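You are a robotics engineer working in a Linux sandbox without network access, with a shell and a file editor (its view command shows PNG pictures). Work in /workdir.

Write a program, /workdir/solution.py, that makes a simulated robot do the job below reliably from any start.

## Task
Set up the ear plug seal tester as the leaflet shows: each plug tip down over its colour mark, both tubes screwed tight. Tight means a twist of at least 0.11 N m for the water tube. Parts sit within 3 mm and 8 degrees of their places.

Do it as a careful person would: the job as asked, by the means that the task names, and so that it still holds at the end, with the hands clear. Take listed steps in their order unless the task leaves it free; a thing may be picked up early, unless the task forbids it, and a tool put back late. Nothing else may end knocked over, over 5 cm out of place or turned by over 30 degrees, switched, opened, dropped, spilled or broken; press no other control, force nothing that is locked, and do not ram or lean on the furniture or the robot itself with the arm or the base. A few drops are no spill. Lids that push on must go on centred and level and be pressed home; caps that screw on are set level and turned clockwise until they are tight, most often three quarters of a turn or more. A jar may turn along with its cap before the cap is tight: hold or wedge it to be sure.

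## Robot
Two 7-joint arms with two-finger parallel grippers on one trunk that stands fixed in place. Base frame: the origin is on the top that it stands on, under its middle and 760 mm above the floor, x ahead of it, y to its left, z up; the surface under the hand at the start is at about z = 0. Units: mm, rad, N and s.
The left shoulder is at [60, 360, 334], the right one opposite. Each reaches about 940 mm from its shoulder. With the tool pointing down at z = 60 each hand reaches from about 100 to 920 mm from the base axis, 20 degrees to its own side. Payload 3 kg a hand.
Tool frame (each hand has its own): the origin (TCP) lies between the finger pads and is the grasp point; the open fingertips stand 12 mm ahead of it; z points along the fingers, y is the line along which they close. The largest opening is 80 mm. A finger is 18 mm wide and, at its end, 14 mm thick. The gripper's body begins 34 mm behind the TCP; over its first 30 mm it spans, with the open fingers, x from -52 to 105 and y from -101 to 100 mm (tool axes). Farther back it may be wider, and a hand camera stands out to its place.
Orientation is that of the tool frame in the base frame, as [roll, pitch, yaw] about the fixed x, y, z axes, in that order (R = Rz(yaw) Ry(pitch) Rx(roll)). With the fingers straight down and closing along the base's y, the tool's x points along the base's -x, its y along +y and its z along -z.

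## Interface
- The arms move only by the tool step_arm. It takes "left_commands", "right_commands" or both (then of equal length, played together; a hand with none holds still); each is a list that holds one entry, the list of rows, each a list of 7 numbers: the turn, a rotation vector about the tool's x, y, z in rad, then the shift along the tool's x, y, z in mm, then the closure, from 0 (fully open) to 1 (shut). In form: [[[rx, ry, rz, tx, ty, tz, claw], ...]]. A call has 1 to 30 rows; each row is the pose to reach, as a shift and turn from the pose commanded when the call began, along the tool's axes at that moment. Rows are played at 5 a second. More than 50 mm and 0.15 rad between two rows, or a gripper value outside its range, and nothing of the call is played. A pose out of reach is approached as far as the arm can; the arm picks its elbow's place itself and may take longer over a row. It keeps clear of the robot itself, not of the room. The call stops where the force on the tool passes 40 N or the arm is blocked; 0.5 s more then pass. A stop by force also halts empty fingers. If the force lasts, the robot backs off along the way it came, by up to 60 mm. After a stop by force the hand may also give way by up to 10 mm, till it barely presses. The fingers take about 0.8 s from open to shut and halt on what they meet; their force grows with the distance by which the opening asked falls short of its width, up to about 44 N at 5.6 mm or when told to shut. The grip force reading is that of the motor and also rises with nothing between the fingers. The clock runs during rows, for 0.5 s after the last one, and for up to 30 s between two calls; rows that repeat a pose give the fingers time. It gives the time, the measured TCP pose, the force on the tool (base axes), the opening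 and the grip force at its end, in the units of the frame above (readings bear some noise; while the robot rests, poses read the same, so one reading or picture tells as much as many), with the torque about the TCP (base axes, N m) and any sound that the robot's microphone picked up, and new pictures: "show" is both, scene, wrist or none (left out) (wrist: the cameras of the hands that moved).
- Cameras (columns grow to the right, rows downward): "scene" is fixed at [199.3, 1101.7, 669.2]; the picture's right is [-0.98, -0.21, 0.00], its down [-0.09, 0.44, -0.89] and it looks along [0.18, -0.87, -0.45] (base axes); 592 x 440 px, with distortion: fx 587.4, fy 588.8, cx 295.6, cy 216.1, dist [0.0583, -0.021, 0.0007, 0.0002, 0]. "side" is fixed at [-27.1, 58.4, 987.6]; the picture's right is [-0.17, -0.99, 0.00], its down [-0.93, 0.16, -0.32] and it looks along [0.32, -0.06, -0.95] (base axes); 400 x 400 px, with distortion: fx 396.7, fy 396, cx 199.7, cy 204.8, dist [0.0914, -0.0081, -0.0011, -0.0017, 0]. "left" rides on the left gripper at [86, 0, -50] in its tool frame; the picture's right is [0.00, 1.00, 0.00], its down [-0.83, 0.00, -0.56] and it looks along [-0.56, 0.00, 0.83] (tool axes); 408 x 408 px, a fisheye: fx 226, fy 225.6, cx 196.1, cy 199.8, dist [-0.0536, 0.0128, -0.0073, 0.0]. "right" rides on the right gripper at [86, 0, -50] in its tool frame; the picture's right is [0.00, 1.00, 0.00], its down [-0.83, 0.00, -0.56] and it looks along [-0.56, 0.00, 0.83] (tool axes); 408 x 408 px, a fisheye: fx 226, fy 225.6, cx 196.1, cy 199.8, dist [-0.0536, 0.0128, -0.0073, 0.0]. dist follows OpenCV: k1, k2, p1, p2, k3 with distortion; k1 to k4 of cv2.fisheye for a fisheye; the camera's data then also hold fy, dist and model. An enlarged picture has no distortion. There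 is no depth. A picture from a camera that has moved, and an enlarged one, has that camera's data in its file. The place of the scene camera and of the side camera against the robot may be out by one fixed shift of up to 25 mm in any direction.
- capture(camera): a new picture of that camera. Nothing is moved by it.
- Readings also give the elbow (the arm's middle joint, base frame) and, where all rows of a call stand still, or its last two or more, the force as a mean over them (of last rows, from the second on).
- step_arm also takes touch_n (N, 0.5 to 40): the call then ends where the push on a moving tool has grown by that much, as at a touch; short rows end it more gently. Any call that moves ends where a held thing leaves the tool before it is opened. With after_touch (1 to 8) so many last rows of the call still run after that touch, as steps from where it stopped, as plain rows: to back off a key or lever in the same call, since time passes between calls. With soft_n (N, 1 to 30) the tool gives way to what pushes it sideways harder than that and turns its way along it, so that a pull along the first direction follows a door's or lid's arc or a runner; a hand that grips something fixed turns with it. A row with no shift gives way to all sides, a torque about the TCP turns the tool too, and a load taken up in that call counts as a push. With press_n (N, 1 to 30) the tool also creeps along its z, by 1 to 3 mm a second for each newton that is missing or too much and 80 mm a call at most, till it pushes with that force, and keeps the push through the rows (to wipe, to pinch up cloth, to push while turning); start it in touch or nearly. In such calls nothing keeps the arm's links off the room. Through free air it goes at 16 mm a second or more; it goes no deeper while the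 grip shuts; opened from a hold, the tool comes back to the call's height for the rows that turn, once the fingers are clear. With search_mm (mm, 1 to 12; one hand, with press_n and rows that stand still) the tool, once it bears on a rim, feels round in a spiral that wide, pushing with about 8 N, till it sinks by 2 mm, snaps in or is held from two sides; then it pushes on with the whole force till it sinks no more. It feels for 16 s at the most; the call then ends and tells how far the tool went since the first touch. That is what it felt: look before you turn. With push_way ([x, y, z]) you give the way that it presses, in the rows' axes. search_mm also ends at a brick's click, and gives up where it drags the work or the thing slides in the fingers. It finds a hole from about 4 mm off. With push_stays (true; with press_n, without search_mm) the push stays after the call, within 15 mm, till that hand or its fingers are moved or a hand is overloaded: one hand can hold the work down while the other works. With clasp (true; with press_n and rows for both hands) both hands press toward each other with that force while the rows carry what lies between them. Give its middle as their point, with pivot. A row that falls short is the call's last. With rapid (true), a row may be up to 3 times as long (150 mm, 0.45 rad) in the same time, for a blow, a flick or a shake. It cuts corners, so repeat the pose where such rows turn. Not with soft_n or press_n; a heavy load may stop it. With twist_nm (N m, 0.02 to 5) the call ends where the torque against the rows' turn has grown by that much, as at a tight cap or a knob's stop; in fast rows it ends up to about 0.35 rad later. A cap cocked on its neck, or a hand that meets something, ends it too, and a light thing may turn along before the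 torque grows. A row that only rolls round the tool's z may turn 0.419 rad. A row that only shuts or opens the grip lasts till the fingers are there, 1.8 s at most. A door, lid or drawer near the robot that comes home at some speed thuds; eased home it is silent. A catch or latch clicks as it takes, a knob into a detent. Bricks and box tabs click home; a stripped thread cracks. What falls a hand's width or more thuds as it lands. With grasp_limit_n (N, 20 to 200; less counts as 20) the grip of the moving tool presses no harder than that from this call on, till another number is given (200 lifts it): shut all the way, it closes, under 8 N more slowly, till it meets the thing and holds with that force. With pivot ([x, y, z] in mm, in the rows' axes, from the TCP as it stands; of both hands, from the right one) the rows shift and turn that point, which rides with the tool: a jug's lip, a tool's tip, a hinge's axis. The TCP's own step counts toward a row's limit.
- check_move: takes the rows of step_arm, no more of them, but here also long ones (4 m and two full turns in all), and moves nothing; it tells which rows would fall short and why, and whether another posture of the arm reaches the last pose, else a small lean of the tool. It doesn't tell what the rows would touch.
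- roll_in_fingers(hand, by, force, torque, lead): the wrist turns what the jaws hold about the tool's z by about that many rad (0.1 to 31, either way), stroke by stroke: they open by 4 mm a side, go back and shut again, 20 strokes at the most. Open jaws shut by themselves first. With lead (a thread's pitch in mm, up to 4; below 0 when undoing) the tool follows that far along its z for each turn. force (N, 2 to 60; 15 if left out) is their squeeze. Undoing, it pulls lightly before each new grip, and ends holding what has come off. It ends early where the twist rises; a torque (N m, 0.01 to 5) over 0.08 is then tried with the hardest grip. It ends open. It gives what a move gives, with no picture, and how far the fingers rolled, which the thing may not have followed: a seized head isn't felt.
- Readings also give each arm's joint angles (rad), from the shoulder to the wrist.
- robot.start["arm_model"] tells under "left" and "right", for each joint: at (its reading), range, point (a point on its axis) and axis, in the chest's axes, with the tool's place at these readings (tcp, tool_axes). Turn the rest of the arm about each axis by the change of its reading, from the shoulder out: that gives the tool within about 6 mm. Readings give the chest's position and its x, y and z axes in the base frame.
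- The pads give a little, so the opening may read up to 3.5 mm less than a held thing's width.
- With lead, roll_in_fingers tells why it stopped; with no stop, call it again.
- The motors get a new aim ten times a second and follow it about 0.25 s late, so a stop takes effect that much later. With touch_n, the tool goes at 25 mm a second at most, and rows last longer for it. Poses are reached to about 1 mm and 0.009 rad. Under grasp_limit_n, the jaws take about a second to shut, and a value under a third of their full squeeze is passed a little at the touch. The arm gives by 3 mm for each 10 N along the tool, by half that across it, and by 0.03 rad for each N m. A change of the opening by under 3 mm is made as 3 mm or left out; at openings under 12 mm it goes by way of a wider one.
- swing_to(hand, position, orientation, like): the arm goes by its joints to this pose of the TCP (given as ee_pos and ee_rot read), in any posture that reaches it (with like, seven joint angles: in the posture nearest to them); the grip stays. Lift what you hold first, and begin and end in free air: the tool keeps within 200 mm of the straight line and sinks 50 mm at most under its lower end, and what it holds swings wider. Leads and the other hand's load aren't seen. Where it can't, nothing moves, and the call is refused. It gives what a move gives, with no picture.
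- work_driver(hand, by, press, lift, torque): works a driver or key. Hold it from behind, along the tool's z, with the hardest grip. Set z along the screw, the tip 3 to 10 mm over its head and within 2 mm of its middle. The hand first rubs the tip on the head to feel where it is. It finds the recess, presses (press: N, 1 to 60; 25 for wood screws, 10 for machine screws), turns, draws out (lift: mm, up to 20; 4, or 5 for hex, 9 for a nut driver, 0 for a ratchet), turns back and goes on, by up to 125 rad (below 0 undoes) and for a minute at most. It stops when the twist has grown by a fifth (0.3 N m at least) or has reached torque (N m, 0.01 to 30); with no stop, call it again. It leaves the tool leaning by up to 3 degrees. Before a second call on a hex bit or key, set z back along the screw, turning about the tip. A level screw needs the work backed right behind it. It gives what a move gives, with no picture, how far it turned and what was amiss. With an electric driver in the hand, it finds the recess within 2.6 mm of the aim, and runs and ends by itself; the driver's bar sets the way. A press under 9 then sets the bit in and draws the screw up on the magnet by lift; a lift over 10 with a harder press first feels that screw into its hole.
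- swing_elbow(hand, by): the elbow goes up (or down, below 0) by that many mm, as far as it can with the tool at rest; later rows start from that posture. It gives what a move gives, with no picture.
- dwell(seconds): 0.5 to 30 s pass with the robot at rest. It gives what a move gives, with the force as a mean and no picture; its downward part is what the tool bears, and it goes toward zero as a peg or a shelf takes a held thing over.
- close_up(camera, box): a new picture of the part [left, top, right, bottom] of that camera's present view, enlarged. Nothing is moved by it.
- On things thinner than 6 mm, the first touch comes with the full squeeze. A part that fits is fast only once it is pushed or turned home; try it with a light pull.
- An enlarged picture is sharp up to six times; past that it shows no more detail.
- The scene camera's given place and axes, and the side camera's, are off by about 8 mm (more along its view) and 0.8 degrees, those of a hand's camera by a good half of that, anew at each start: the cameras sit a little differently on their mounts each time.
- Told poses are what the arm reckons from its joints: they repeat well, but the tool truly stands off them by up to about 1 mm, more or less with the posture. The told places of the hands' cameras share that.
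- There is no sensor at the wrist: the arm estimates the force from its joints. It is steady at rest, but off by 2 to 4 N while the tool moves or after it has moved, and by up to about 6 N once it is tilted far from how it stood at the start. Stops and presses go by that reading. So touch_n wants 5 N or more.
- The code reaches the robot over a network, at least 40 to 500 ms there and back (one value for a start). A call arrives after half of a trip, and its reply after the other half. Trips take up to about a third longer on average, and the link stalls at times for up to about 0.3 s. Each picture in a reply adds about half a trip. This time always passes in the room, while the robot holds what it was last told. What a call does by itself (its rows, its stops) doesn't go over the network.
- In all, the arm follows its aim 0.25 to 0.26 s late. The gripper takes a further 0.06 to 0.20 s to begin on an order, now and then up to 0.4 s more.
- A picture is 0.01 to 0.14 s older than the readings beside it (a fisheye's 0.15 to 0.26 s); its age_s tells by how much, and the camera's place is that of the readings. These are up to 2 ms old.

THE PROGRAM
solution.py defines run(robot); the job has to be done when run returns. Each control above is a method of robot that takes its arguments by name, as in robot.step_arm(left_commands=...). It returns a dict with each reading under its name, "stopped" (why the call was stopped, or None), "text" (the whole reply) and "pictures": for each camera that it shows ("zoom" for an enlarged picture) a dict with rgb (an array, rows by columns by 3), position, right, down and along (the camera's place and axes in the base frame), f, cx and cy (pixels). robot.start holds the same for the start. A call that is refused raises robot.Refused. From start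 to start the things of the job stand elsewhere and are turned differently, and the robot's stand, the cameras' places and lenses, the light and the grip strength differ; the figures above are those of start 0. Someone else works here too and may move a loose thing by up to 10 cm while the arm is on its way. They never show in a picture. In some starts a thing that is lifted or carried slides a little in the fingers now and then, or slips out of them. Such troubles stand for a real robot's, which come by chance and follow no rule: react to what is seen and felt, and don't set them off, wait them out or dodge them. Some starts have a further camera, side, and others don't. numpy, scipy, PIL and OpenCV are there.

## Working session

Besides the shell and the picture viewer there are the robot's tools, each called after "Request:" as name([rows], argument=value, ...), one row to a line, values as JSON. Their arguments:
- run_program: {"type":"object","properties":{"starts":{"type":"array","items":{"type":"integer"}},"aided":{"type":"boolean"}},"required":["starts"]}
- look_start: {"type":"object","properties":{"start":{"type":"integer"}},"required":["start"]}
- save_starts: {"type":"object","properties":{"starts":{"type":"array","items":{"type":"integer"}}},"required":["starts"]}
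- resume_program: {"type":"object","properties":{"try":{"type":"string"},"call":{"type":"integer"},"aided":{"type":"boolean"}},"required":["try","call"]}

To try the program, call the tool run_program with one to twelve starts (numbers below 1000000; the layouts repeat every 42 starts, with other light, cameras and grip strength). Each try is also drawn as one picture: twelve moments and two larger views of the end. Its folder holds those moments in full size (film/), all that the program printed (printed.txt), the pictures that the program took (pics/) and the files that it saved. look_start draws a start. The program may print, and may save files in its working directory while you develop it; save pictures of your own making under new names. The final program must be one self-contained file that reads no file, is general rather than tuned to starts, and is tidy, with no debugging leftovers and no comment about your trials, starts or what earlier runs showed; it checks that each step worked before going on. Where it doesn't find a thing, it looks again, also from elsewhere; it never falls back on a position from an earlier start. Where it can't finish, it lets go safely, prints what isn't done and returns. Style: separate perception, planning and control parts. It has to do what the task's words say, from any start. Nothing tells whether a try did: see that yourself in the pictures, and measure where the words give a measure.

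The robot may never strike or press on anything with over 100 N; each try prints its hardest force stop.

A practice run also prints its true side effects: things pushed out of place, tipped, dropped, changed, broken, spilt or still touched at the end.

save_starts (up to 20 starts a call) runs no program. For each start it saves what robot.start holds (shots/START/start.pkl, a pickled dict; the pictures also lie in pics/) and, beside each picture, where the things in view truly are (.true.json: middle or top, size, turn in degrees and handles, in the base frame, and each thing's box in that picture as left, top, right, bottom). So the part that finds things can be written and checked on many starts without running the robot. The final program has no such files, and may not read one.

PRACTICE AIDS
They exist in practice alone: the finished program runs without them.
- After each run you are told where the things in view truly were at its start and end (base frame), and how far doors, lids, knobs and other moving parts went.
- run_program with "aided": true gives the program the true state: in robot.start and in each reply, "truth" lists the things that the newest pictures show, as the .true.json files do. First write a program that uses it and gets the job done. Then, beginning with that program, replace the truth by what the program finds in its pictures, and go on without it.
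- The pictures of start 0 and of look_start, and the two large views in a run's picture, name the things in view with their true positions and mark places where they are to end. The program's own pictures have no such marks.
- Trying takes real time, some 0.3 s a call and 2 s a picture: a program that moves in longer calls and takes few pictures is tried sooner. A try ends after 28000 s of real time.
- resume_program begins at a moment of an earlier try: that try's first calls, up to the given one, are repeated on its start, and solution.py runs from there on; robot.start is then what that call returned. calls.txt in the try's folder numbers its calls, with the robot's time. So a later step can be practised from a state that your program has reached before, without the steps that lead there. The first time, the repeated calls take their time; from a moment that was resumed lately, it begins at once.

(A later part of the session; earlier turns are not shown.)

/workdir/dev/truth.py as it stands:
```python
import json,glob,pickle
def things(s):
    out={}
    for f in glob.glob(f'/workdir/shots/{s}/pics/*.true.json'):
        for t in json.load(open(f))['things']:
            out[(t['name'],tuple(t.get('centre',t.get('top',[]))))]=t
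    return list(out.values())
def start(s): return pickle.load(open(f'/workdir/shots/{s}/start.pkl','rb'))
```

View /workdir/tmp/a.png

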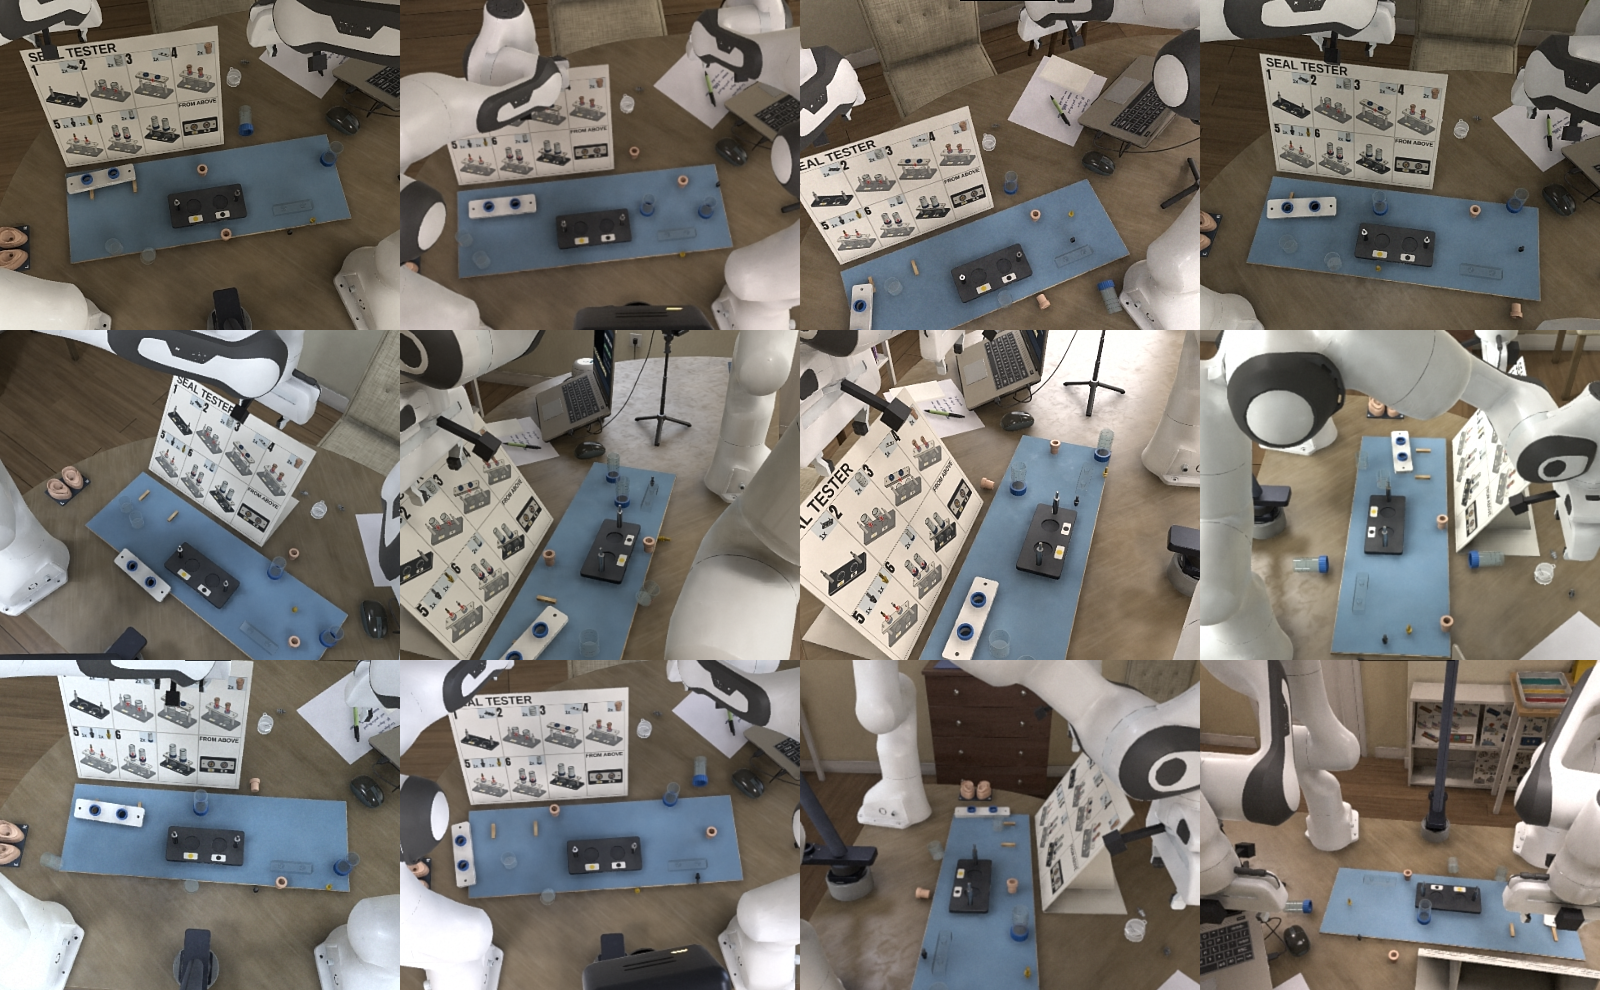

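```bash
cd /workdir; cat > solution.py <<'E'
def run(robot):
    print([a for a in dir(robot) if not a.startswith('_')])
    r=robot.close_up(camera='side',box=[50,45,260,200])
    print(r['text'])
    print({k:(v.shape if k=='rgb' else v) for k,v in r['pictures']['zoom'].items()})
    for y in (70,125):
        for x in (58,103,148,190):
            robot.close_up(camera='side',box=[x,y,x+66,y+66])
    robot.close_up(camera='side',box=[150,205,240,295])
    robot.close_up(camera='side',box=[60,170,140,250])
    robot.close_up(camera='side',box=[260,170,340,250])
    robot.close_up(camera='side',box=[255,235,340,320])
E
sed -n 133,470p tmp/layouts.txt | grep -v -e leaflet -e '---' | awk '{print}' | awk '$NF!=0' | sort | cut -c1-80
```

```text
   drip cup         [158.0, 262.0, 18.0] -92.0 90
   drip cup         [160.0, 248.0, 18.0] -86.0 90
   drip cup         [163.0, 194.0, 18.0] -85.0 90
   drip cup         [164.0, 153.0, 18.0] -93.0 90
   drip cup         [168.0, 151.0, 18.0] -89.0 90
   drip cup         [185.0, 99.0, 24.0] 72.0 17
   drip cup         [187.0, 106.0, 24.0] -17.0 18
   drip cup         [190.0, 334.0, 25.0] 32.0 21
   drip cup         [192.0, 145.0, 25.0] 55.0 23
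   drip cup         [193.0, 168.0, 25.0] -102.0 27
   drip cup         [193.0, 191.0, 25.0] 123.0 26
   drip cup         [218.0, 389.0, 18.0] 171.0 90
   drip cup         [253.0, 369.0, 24.0] -149.0 17
   drip cup         [282.0, 390.0, 18.0] 177.0 90
   drip cup         [293.0, 367.0, 24.0] -38.0 18
   drip cup         [315.0, 367.0, 24.0] -1.0 18
   drip cup         [330.0, 393.0, 18.0] -1.0 90
   drip cup         [332.0, 370.0, 24.0] 30.0 17
   model ear canal  [183.0, -128.0, 11.0] -103.0 84
   model ear canal  [183.0, -7.0, 11.0] -96.0 84
   model ear canal  [466.0, -124.0, 11.0] 91.0 84
   test ear plug    [184.0, -290.0, 6.0] -106.0 79
   test ear plug    [189.0, -118.0, 6.0] 60.0 79
   test ear plug    [190.0, -53.0, 6.0] 87.0 83
   test ear plug    [270.0, -365.0, 6.0] -172.0 85
   test ear plug    [410.0, -232.0, 6.0] 79.0 80
   tester deck      [339.0, 235.0, 24.0] 69.0 3
   tester deck      [347.0, 369.0, 23.0] 104.0 7
   tester deck      [349.0, 299.0, 24.0] -87.0 14
   tester deck      [352.0, 272.0, 25.0] -92.0 16
   tester deck      [354.0, 296.0, 25.0] 79.0 10
   tester deck      [355.0, 230.0, 24.0] -126.0 3
   tester deck      [365.0, 321.0, 23.0] 78.0 7
   tester deck      [372.0, 278.0, 23.0] -89.0 11
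   tester deck      [376.0, 324.0, 23.0] 73.0 7
   tester deck      [378.0, 266.0, 26.0] -90.0 5
   tester deck      [379.0, 317.0, 23.0] -77.0 7
   tester deck      [389.0, 329.0, 22.0] -99.0 7
   water tube       [124.0, -121.0, 18.0] -106.0 92
   water tube       [132.0, -160.0, 18.0] 76.0 92
   water tube       [136.0, -235.0, 19.0] -88.0 92
   water tube       [137.0, -212.0, 18.0] -101.0 92
   water tube       [277.0, -379.0, 18.0] 13.0 92
   water tube       [318.0, -424.0, 18.0] -1.0 92
   water tube       [515.0, -186.0, 19.0] -82.0 92
   water tube       [517.0, -286.0, 19.0] 100.0 92
   water tube       [526.0, -247.0, 18.0] 91.0 92
   water tube       [84.0, -172.0, 18.0] -96.0 92
```

Request:
run_program(starts=[3], aided=true)

```text
start 3: the program ran to its end; ended at 7 s after 13 calls; force stops 0; side effects: none; picture: runs/004_start3/film.png
truly, at the start (base frame, mm): tester deck middle [358.0, 248.0, 27.0], turned 100.0 degrees; drip cup middle [257.0, 254.0, 29.0], turned -151.0 degrees; model ear canal middle [404.0, -186.0, 24.0], turned 57.0 degrees; test ear plug middle [227.0, 32.0, 24.0], turned -164.0 degrees; drip cup middle [228.0, 139.0, 29.0], turned 158.0 degrees; model ear canal middle [176.0, -294.0, 11.0], turned 92.0 degrees; test ear plug middle [321.0, -303.0, 24.0], turned -84.0 degrees; water tube middle [387.0, 52.0, 46.0], turned 94.0 degrees; water tube middle [439.0, -287.0, 46.0], turned -175.0 degrees; tester leaflet middle [560.0, 135.0, 133.0], turned -90.0 degrees; usb plug middle [540.0, -426.0, 47.0], turned -154.0 degrees; laptop power plug middle [463.0, -468.0, 78.0], turned -154.0 degrees; right mouse button middle [448.0, -404.0, 25.0], slid to -0.0 (shut 0.0, open 1.0); computer mouse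 middle [474.0, -401.0, 17.0], turned -141.0 degrees; slash key middle [502.0, -505.0, 78.0], slid to -0.0 (shut 0.0, open 1.0); mouse wheel middle [455.0, -416.0, 24.0], turned to -0.0 degrees (shut 0.0, open 360.0)
truly, at the end (base frame, mm): tester deck middle [358.0, 248.0, 27.0], turned 100.0 degrees; drip cup middle [257.0, 254.0, 29.0], turned -151.0 degrees; model ear canal middle [404.0, -186.0, 24.0], turned 57.0 degrees; test ear plug middle [227.0, 32.0, 24.0], turned -164.0 degrees; drip cup middle [228.0, 139.0, 29.0], turned 158.0 degrees; model ear canal middle [176.0, -294.0, 11.0], turned 92.0 degrees; test ear plug middle [321.0, -303.0, 24.0], turned -84.0 degrees; water tube middle [387.0, 52.0, 46.0], turned 94.0 degrees; water tube middle [439.0, -287.0, 46.0], turned -175.0 degrees; tester leaflet middle [560.0, 135.0, 133.0], turned -90.0 degrees; usb plug middle [540.0, -426.0, 47.0], turned -154.0 degrees; laptop power plug middle [463.0, -468.0, 78.0], turned -154.0 degrees; right mouse button middle [448.0, -404.0, 25.0], slid to -0.0 (shut 0.0, open 1.0); computer mouse middle [474.0, -401.0, 17.0], turned -141.0 degrees; slash key middle [502.0, -505.0, 78.0], slid to -0.0 (shut 0.0, open 1.0); mouse wheel middle [455.0, -416.0, 24.0], turned to -0.0 degrees (shut 0.0, open 360.0)
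truly, parts that move: right mouse button slides from 0 (shut) to 1 (open) mm: -0 at the start, -0 to -0 on the way, -0 at the end; slash key slides from 0 (shut) to 1 (open) mm: -0 at the start, -0 to -0 on the way, -0 at the end; mouse wheel turns from 0 (shut) to 360 (open) degrees: -0 at the start, -0 to -0 on the way, -0 at the end
['Refused', 'start']
1.93 times; it has an f, cx and cy of its own
{'position': array([-14.8, -55.6, 938.2]), 'right': array([ 0.1285, -0.9917,  0.    ]), 'down': array([-0.9064, -0.1174, -0.4059]), 'along': array([ 0.4025,  0.0521, -0.9139]), 'f': 755.8, 'cx': 283.9, 'cy': 355.8, 'age_s': 0.053, 'rgb': (400, 400, 3)}
```

```bash
cd /workdir; ls -R runs/004_start3; cat runs/004_start3/calls.txt; cat > dev/mont.py <<'E'
import sys,cv2,numpy as np
def mont(ims,cols,out,scale=1):
    h=max(i.shape[0] for i in ims); w=max(i.shape[1] for i in ims)
    ims=[np.pad(i,((0,h-i.shape[0]),(0,w-i.shape[1]),(0,0))) for i in ims]
    while len(ims)%cols: ims.append(np.zeros_like(ims[0]))
    im=np.vstack([np.hstack(ims[i:i+cols]) for i in range(0,len(ims),cols)])
    if scale!=1: im=cv2.resize(im,None,fx=scale,fy=scale,interpolation=cv2.INTER_CUBIC if scale>1 else cv2.INTER_AREA)
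    cv2.imwrite(out,im)
if __name__=='__main__':
    ims=[]
    for f in sys.argv[4:]:
        i=cv2.imread(f); cv2.putText(i,f.split('/')[-1][:-4],(3,12),0,0.4,(0,255,255),1); ims.append(i)
    mont(ims,int(sys.argv[2]),sys.argv[1],float(sys.argv[3]))
E
python3 dev/mont.py tmp/a.png 4 1 $(ls runs/004_start3/pics/*zoom*.png | tail -12)
```

```text
runs/004_start3:
calls.txt
film
film.png
pics
printed.txt
solution.py

runs/004_start3/film:
00_0s.png
01_0s.png
02_0s.png
03_5s.png
04_5s.png
05_5s.png
06_5s.png
07_5s.png
08_5s.png
09_7s.png
10_7s.png
11_7s.png

runs/004_start3/pics:
000_left.json
000_left.png
000_right.json
000_right.png
000_scene.json
000_scene.png
000_side.json
000_side.png
001_zoom.json
001_zoom.png
002_zoom.json
002_zoom.png
003_zoom.json
003_zoom.png
004_zoom.json
004_zoom.png
005_zoom.json
005_zoom.png
006_zoom.json
006_zoom.png
007_zoom.json
007_zoom.png
008_zoom.json
008_zoom.png
009_zoom.json
009_zoom.png
010_zoom.json
010_zoom.png
011_zoom.json
011_zoom.png
013_zoom.json
013_zoom.png
014_zoom.json
014_zoom.png
1 0.2 s close_up
2 0.7 s close_up
3 1.2 s close_up
4 1.8 s close_up
5 2.3 s close_up
6 2.8 s close_up
7 3.3 s close_up
8 3.8 s close_up
9 4.3 s close_up
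10 4.8 s close_up
11 5.3 s close_up
12 5.9 s close_up
13 6.4 s close_up
```

View /workdir/tmp/a.png

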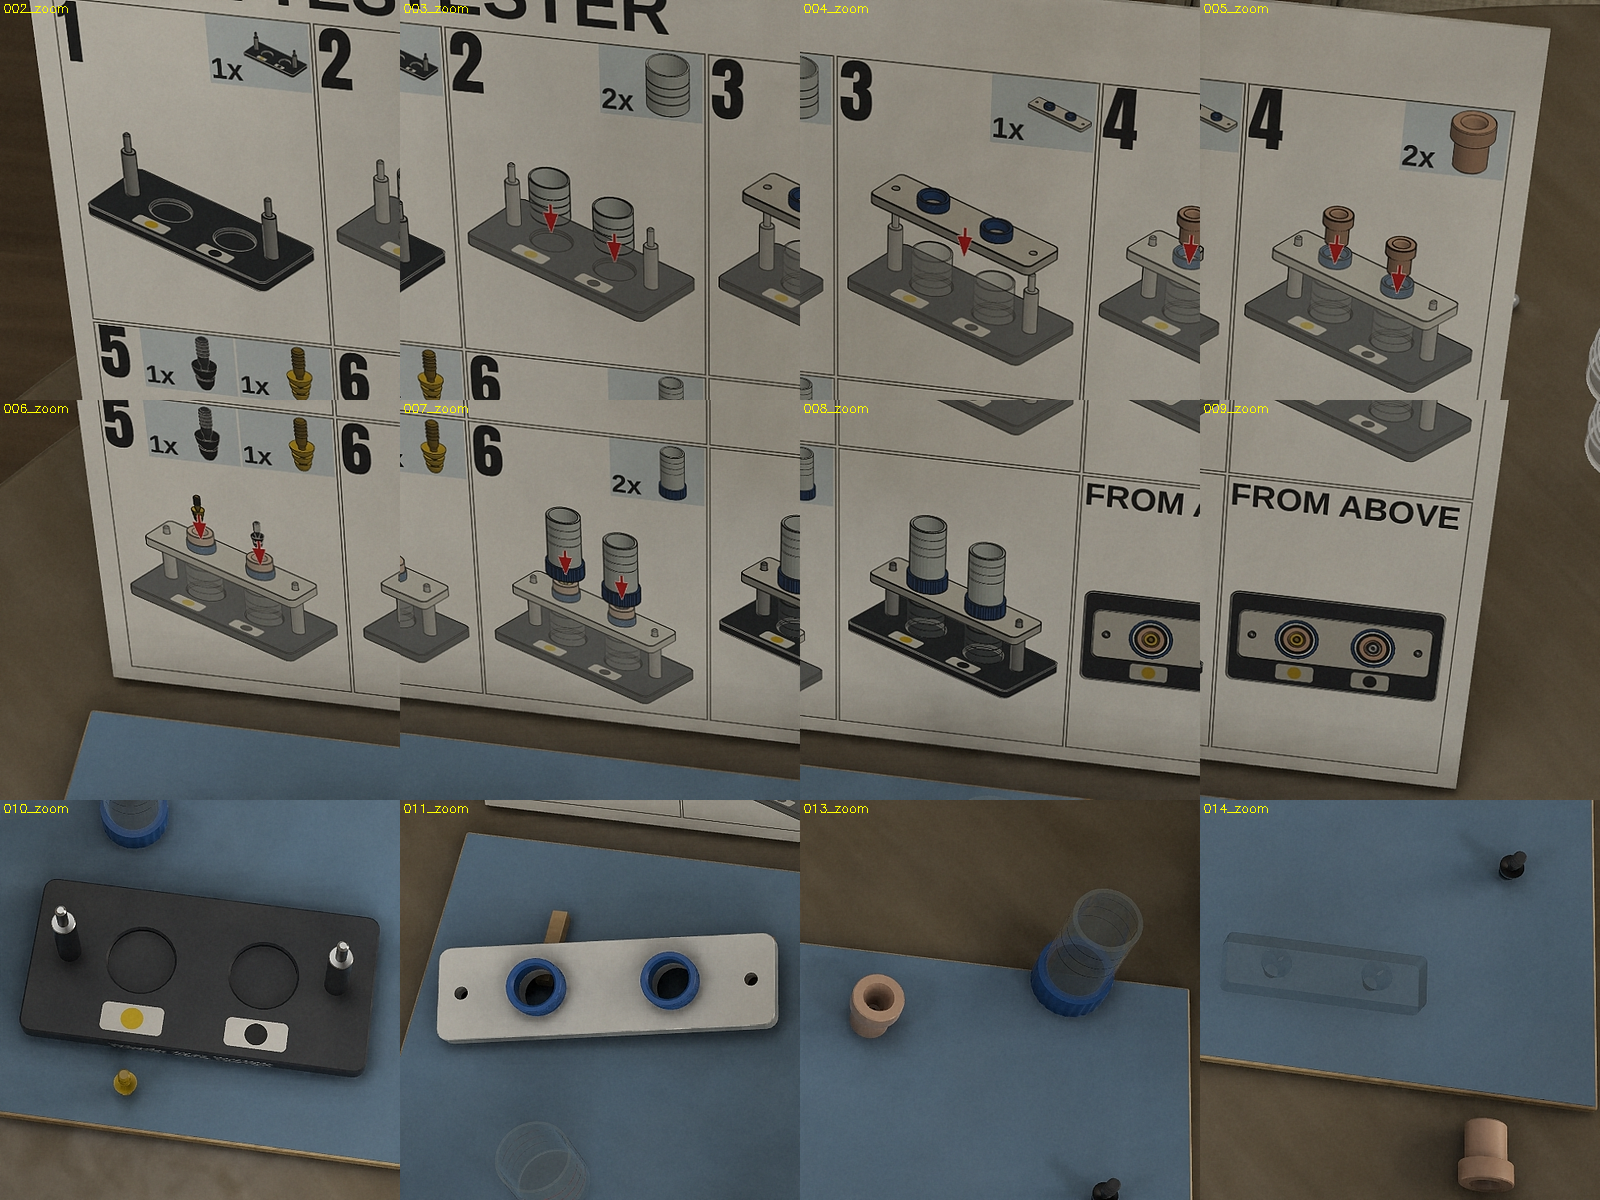

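Request:
look_start(start=17)

```text
t: 0.0
left_ee_pos: [496.4, 266.7, 272.9]
left_ee_rot: [-3.142, 0.0, 3.142]
left_wrist_force: [0.0, 0.0, 0.0]
left_torque: [0.0, 0.0, 0.0]
left_finger_gap: 79.9
left_finger_force: 0.1
left_joint angles: [0.112, -0.227, 0.098, 2.485, 0.028, 0.881, 0.188]
left_elbow: [67.9, 351.1, 660.1]
right_ee_pos: [549.5, -166.3, 267.3]
right_ee_rot: [-3.141, 0.0, -3.141]
right_wrist_force: [0.0, 0.0, 0.0]
right_torque: [0.0, 0.0, 0.0]
right_finger_gap: 79.9
right_finger_force: 0.1
right_joint angles: [0.293, 0.014, 0.084, 2.231, -0.002, 0.899, 0.379]
right_elbow: [140.9, -328.0, 648.9]
chest position: [-0.2, 0.1, 334.0]
chest axes: [[1.0, 0.0, 0.0], [0.0, 1.0, 0.0], [0.0, 0.0, 1.0]]
head pan, tilt: [0.094, 1.145]
pictures: runs/005_start17/pics/000_scene.png, runs/005_start17/pics/000_right.png, runs/005_start17/pics/000_left.png, runs/005_start17/pics/000_side.png
```

View /workdir/runs/004_start3/film.png

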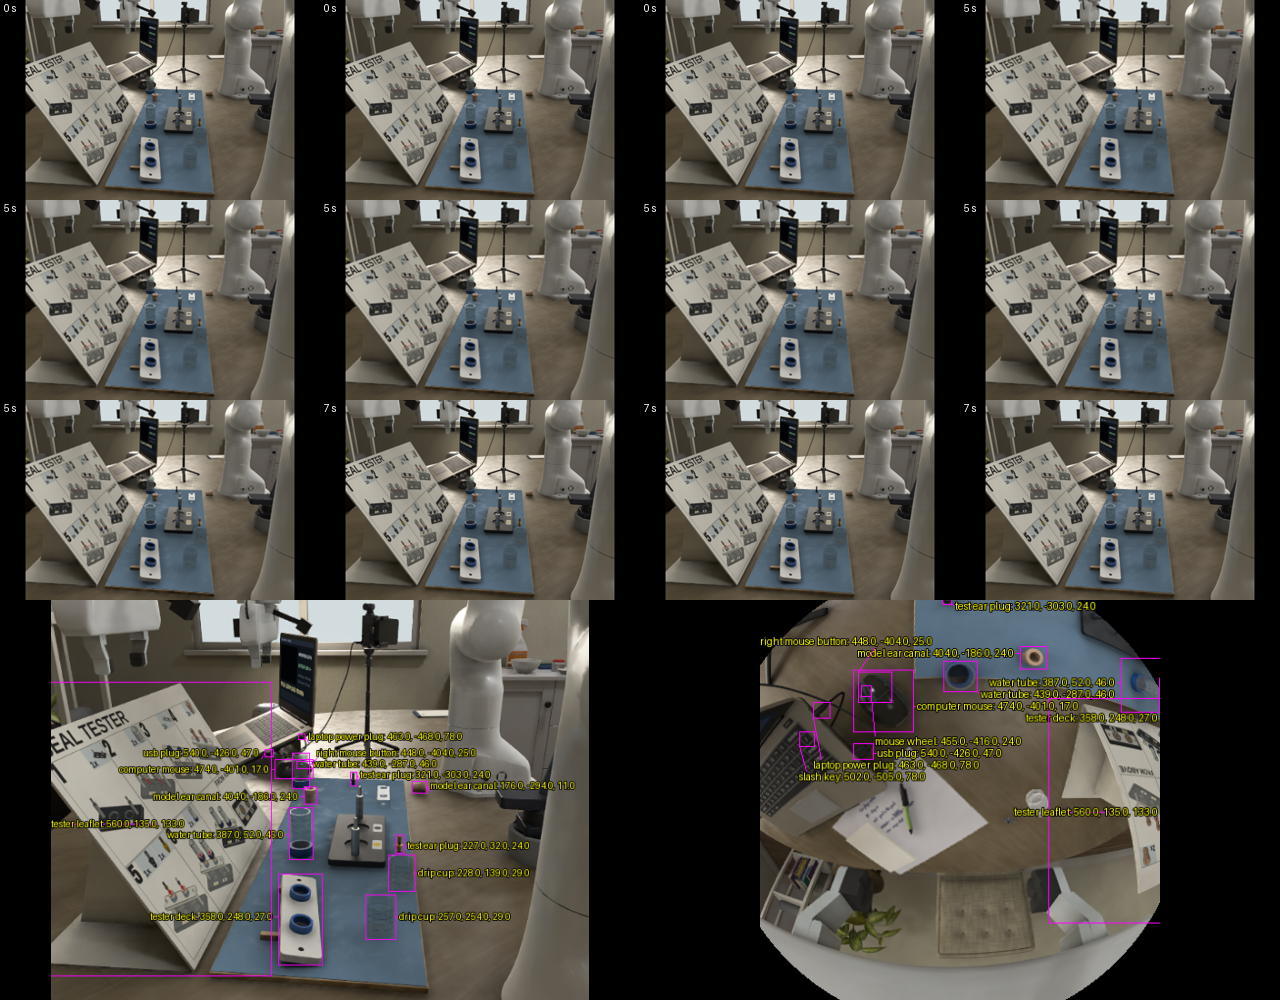

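```bash
cd /workdir/dev; cat > cam.py <<'E'
import numpy as np, cv2, json
def load(path):
    p=json.load(open(path[:-4]+'.json')); p['rgb']=cv2.imread(path)[:,:,::-1].copy(); return p
def project(p,P):
    P=np.asarray(P,float); d=P-np.asarray(p['position'])
    x=d@np.asarray(p['right']); y=d@np.asarray(p['down']); z=d@np.asarray(p['along'])
    m=p.get('model'); fy=p.get('fy',p['f'])
    if m=='fisheye':
        r=np.hypot(x,y)+1e-9; th=np.arctan2(r,z); k=p['dist']; t2=th*th
        td=th*(1+t2*(k[0]+t2*(k[1]+t2*(k[2]+t2*k[3]))))
        a,b=x/r*td,y/r*td
    else:
        z=np.maximum(z,1e-3); a,b=x/z,y/z
        if m=='radial':
            k1,k2,p1,p2,k3=p['dist']; r2=np.minimum(a*a+b*b,1.0); g=1+r2*(k1+r2*(k2+r2*k3))
            a,b=a*g+2*p1*a*b+p2*(r2+2*a*a), b*g+p1*(r2+2*b*b)+2*p2*a*b
    return np.stack([p['f']*a+p['cx'],fy*b+p['cy']],-1)
def top(p,z=9,x0=0,x1=700,y0=-520,y1=520,s=2.0):
    X,Y=np.meshgrid(np.arange(x1,x0,-s),np.arange(y1,y0,-s),indexing='ij')
    uv=project(p,np.stack([X,Y,0*X+z],-1)).astype(np.float32)
    return cv2.remap(p['rgb'],uv[...,0],uv[...,1],cv2.INTER_CUBIC)
E
python3 -c "
from truth import *; from cam import *; from mont import mont
ims=[]
for s in range(42):
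    d=start(s)
    c=min(['scene','side'],key=lambda c:d['pictures'][c]['along'][2])
    i=top(d['pictures'][c],s=2.6)[:,:,::-1].copy()
    cv2.putText(i,str(s),(3,15),0,0.6,(0,255,255),2); ims.append(i)
mont(ims[:20],4,'../tmp/a.png'); mont(ims[20:],4,'../tmp/b.png')
"
```

```text
(no output)
```

View /workdir/tmp/a.png

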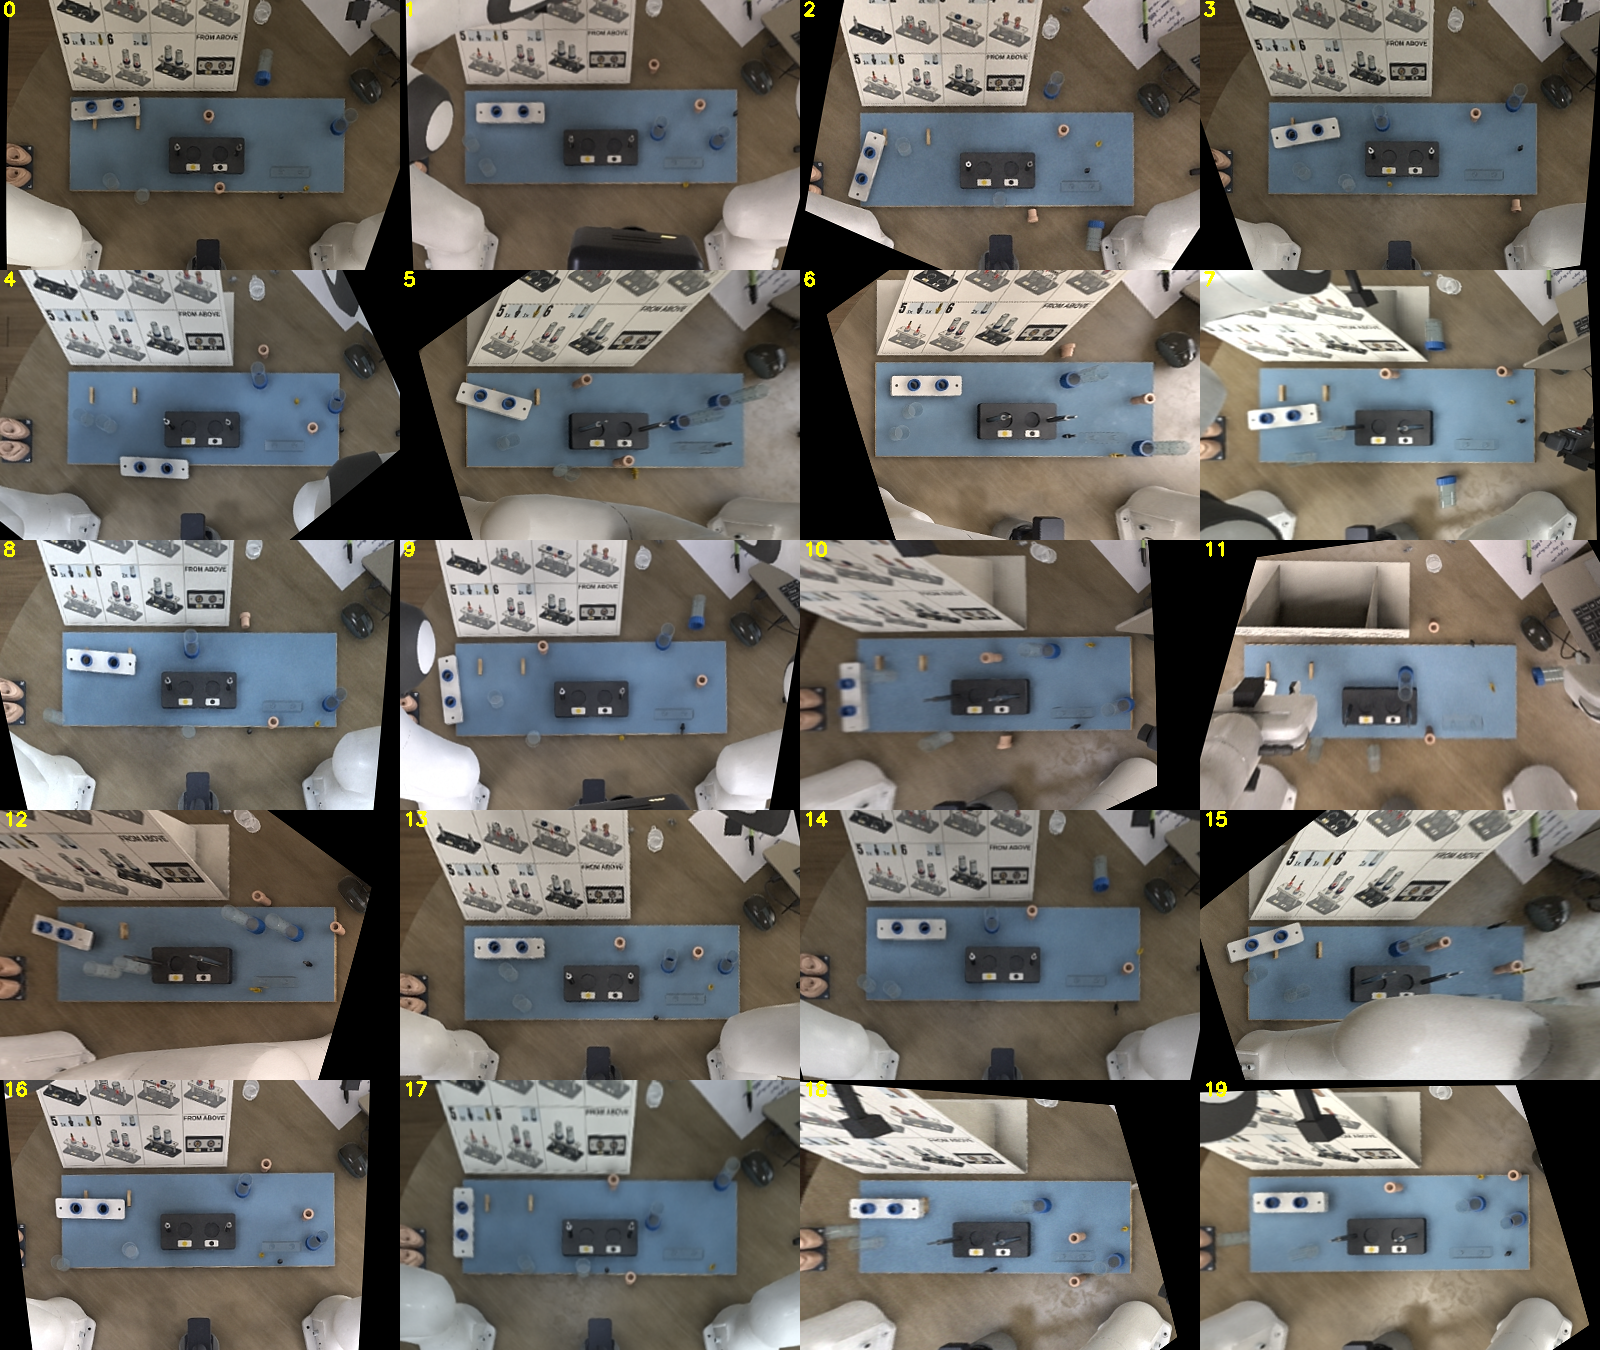

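View /workdir/tmp/b.png

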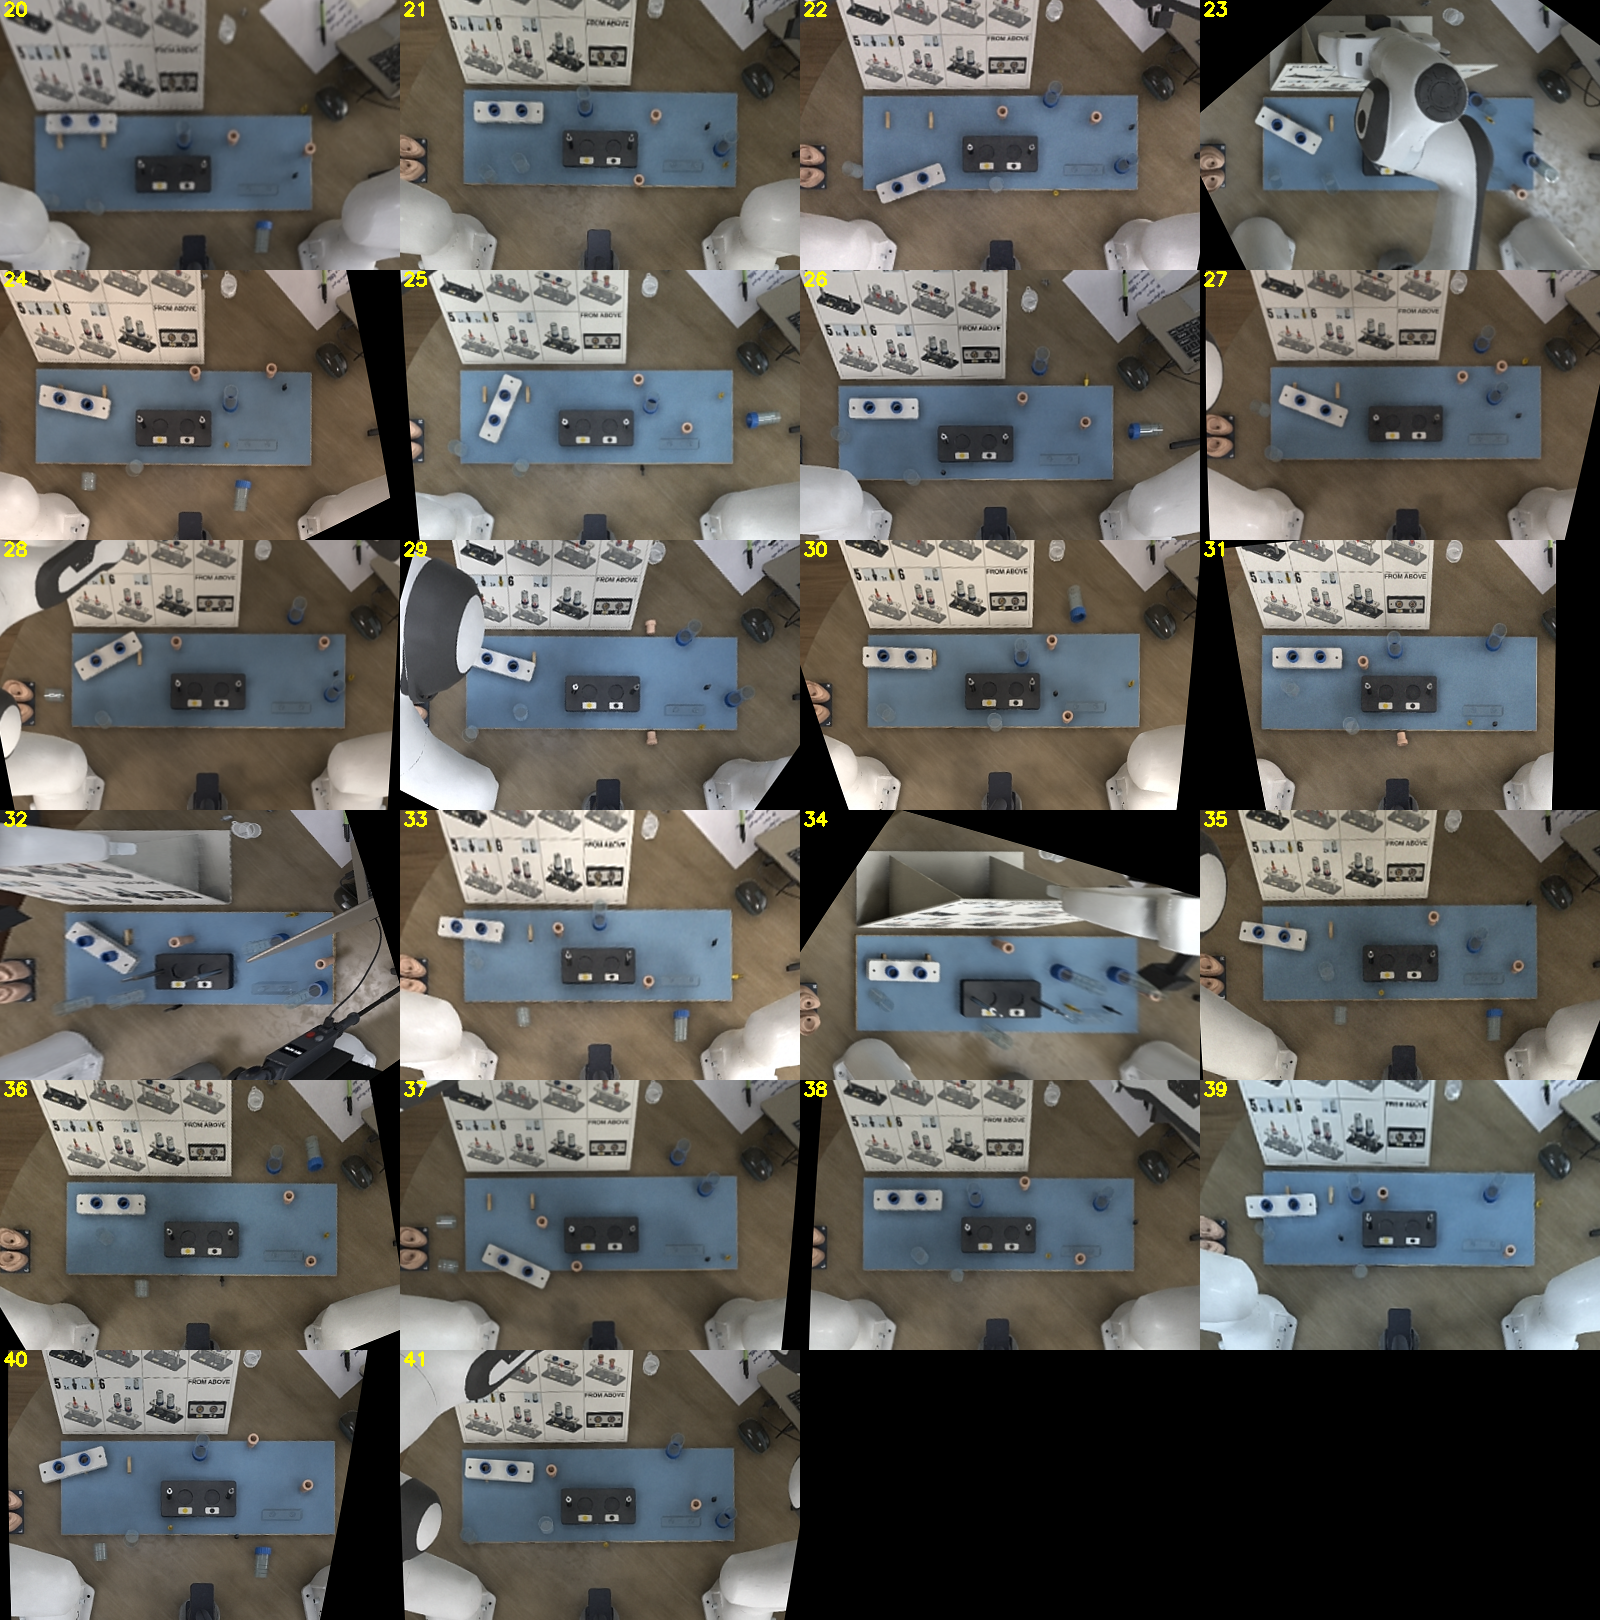

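```bash
cd /workdir/dev; python3 -c "
from truth import *; import numpy as np
from scipy.spatial.transform import Rotation as Ro
np.set_printoptions(precision=2,suppress=True)
for s in range(0,42):
    d=start(s); o=[]
    for h in ['left','right']:
        p=d['pictures'][h]; R=Ro.from_euler('xyz',d[h+'_ee_rot']).as_matrix()
        o.append((np.round(R.T@(p['position']-d[h+'_ee_pos'])),R.T@p['along'],p['f'],p['model']))
    if s%3==0 or abs(o[0][0][0]-86)>2: print(s,*o[0],*o[1], [k for k in d if 'head' in k], d['arm_model']['left']['point'][0])
"; cd ..; cat > dev/base_ctl.py <<'E'
import numpy as np, cv2, json, pickle
from scipy.spatial.transform import Rotation as Ro
def rot(v): return Ro.from_rotvec(np.asarray(v,float)).as_matrix()
def down(yaw=0,tilt=0):
    return rot([0,0,yaw])@np.diag([-1.,1,-1])@rot([0,tilt,0])
class Arm:
    def __init__(s,robot,h):
        s.robot=robot;s.h=h;s.r=robot.start
        s.p=np.array(s.r[h+'_ee_pos']);s.R=Ro.from_euler('xyz',s.r[h+'_ee_rot']).as_matrix();s.c=1-s.r[h+'_finger_gap']/80
        s.c=float(np.clip(s.c,0,1))
        if s.r[h+'_finger_force']>5: s.c=1.
    def meas(s): return np.array(s.r[s.h+'_ee_pos']),Ro.from_euler('xyz',s.r[s.h+'_ee_rot']).as_matrix()
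    def go(s,p=None,R=None,gap=None,step=40,astep=0.14,hold=0,v=False,**kw):
        p=s.p if p is None else np.array(p,float); R=s.R if R is None else R
        if gap is not None: s.c=1-gap/80
        while True:
            dv=Ro.from_matrix(s.R.T@R).as_rotvec(); dp=s.R.T@(p-s.p)
            n=int(max(1,np.ceil(np.linalg.norm(dv)/astep),np.ceil(np.linalg.norm(dp)/step)))
            m=min(n,30-hold)
            rows=[[*(dv*i/n),*(dp*i/n),s.c] for i in range(1,m+1)]
            rows+=[rows[-1]]*hold
            s.r=s.robot.step_arm(**{s.h+'_commands':[[[float(x) for x in r] for r in rows]]},**kw)
            s.p=s.p+s.R@dp*m/n; s.R=s.R@rot(dv*m/n)
            if s.r['stopped'] or v: print('GO',p,s.r['stopped'],s.brief())
            if s.r['stopped'] or 'press_n' in kw or 'soft_n' in kw:
                s.p,s.R=s.meas(); break
            if m==n: break
        return s.r
    def brief(s):
        r=s.r;h=s.h
        ex=[l for l in r['text'].split('\n') if not l.startswith(('t:','left_','right_','chest','head'))]
        return f"t={r['t']} p={r[h+'_ee_pos']} r={r[h+'_ee_rot']} F={r[h+'_wrist_force']} T={r[h+'_torque']} gap={r[h+'_finger_gap']} gf={r[h+'_finger_force']} {ex}"
E
cat dev/base_ctl.py > solution.py; cat >> solution.py <<'E'
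def run(robot):
    L=Arm(robot,'left');R=Arm(robot,'right')
    L.go([400,200,330],v=True); R.go([400,-200,330],v=True)
    L.go([300,100,200],down(0),v=True)
    # right camera looks horizontally at +y
    R.go([300,-170,300],down(np.pi/2,-0.97),v=True,show='wrist')
    print(R.r['text'])
    robot.close_up(camera='right',box=[80,50,320,290])
    L.go(gap=0,v=True)
    robot.close_up(camera='right',box=[140,140,310,310])
    L.go([300,100,200],down(np.pi/2),gap=40,v=True)
    robot.close_up(camera='right',box=[80,50,320,290])
    L.go([300,100,200],down(0),gap=80,v=True)
    L.go([300,100,200],down(-np.pi/2),gap=80,v=True)
    robot.close_up(camera='right',box=[80,50,320,290])
    robot.close_up(camera='right',box=[140,190,260,310])
    r=robot.check_move(left_commands=[[[0,0,1,0,0,0,0],[0,0,2,0,0,0,0],[0,0,3,0,0,0,0]]])
    print(r)
    r=robot.check_move(left_commands=[[[0,0,0.1,0,0,0,0]]])
    print(r)
    print(robot.capture(camera='left').keys())
E
```

```text
0 [ 87.   0. -51.] [-0.56  0.    0.83] 226.0 fisheye [ 87.   1. -49.] [-0.56  0.    0.83] 226.0 fisheye [] [60.0, 360.0, 0.0]
3 [ 86.   0. -51.] [-0.56  0.    0.83] 226.0 fisheye [ 87.   1. -50.] [-0.56  0.    0.83] 226.0 fisheye [] [60.0, 360.0, 0.0]
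6 [ 86.   0. -51.] [-0.56 -0.    0.83] 226.0 fisheye [ 87.  -1. -50.] [-0.56  0.    0.83] 226.0 fisheye [] [60.0, 360.0, 0.0]
9 [ 86.   0. -51.] [-0.56  0.    0.83] 226.0 fisheye [ 85.   1. -50.] [-0.56  0.    0.83] 226.0 fisheye [] [60.0, 360.0, 0.0]
12 [ 86.   0. -51.] [-0.56 -0.    0.83] 226.0 fisheye [ 87.   0. -50.] [-0.56  0.    0.83] 226.0 fisheye [] [60.0, 360.0, 0.0]
15 [ 86.   0. -51.] [-0.56  0.    0.83] 226.0 fisheye [ 86.   1. -50.] [-0.56 -0.    0.83] 226.0 fisheye [] [60.0, 360.0, 0.0]
18 [ 87.  -0. -51.] [-0.56  0.    0.83] 226.0 fisheye [ 87.   1. -50.] [-0.56 -0.    0.83] 226.0 fisheye [] [60.0, 360.0, 0.0]
21 [ 86.  -0. -51.] [-0.56 -0.    0.83] 226.0 fisheye [ 88.   0. -50.] [-0.56 -0.    0.83] 226.0 fisheye ['head pan, tilt'] [60.0, 360.0, 0.0]
24 [ 84.  -0. -47.] [-0.56 -0.    0.83] 226.0 fisheye [ 87.   1. -50.] [-0.56 -0.    0.83] 226.0 fisheye [] [60.0, 360.0, 0.0]
27 [ 86.  -0. -50.] [-0.56 -0.    0.83] 226.0 fisheye [ 87.  -0. -50.] [-0.56 -0.    0.83] 226.0 fisheye [] [60.0, 360.0, 0.0]
30 [ 86.   0. -51.] [-0.56 -0.    0.83] 226.0 fisheye [ 85.   0. -50.] [-0.56 -0.    0.83] 226.0 fisheye [] [60.0, 360.0, 0.0]
33 [ 86.  -0. -51.] [-0.56 -0.    0.83] 226.0 fisheye [ 88.   0. -50.] [-0.56 -0.    0.83] 226.0 fisheye ['head pan, tilt'] [60.0, 360.0, 0.0]
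36 [ 86.  -0. -50.] [-0.56 -0.    0.83] 226.0 fisheye [ 87.  -0. -50.] [-0.56 -0.    0.83] 226.0 fisheye [] [60.0, 360.0, 0.0]
39 [ 87.  -0. -50.] [-0.56 -0.    0.83] 226.0 fisheye [ 85.  -1. -50.] [-0.56 -0.    0.83] 226.0 fisheye ['head pan, tilt'] [60.0, 360.0, 0.0]
```

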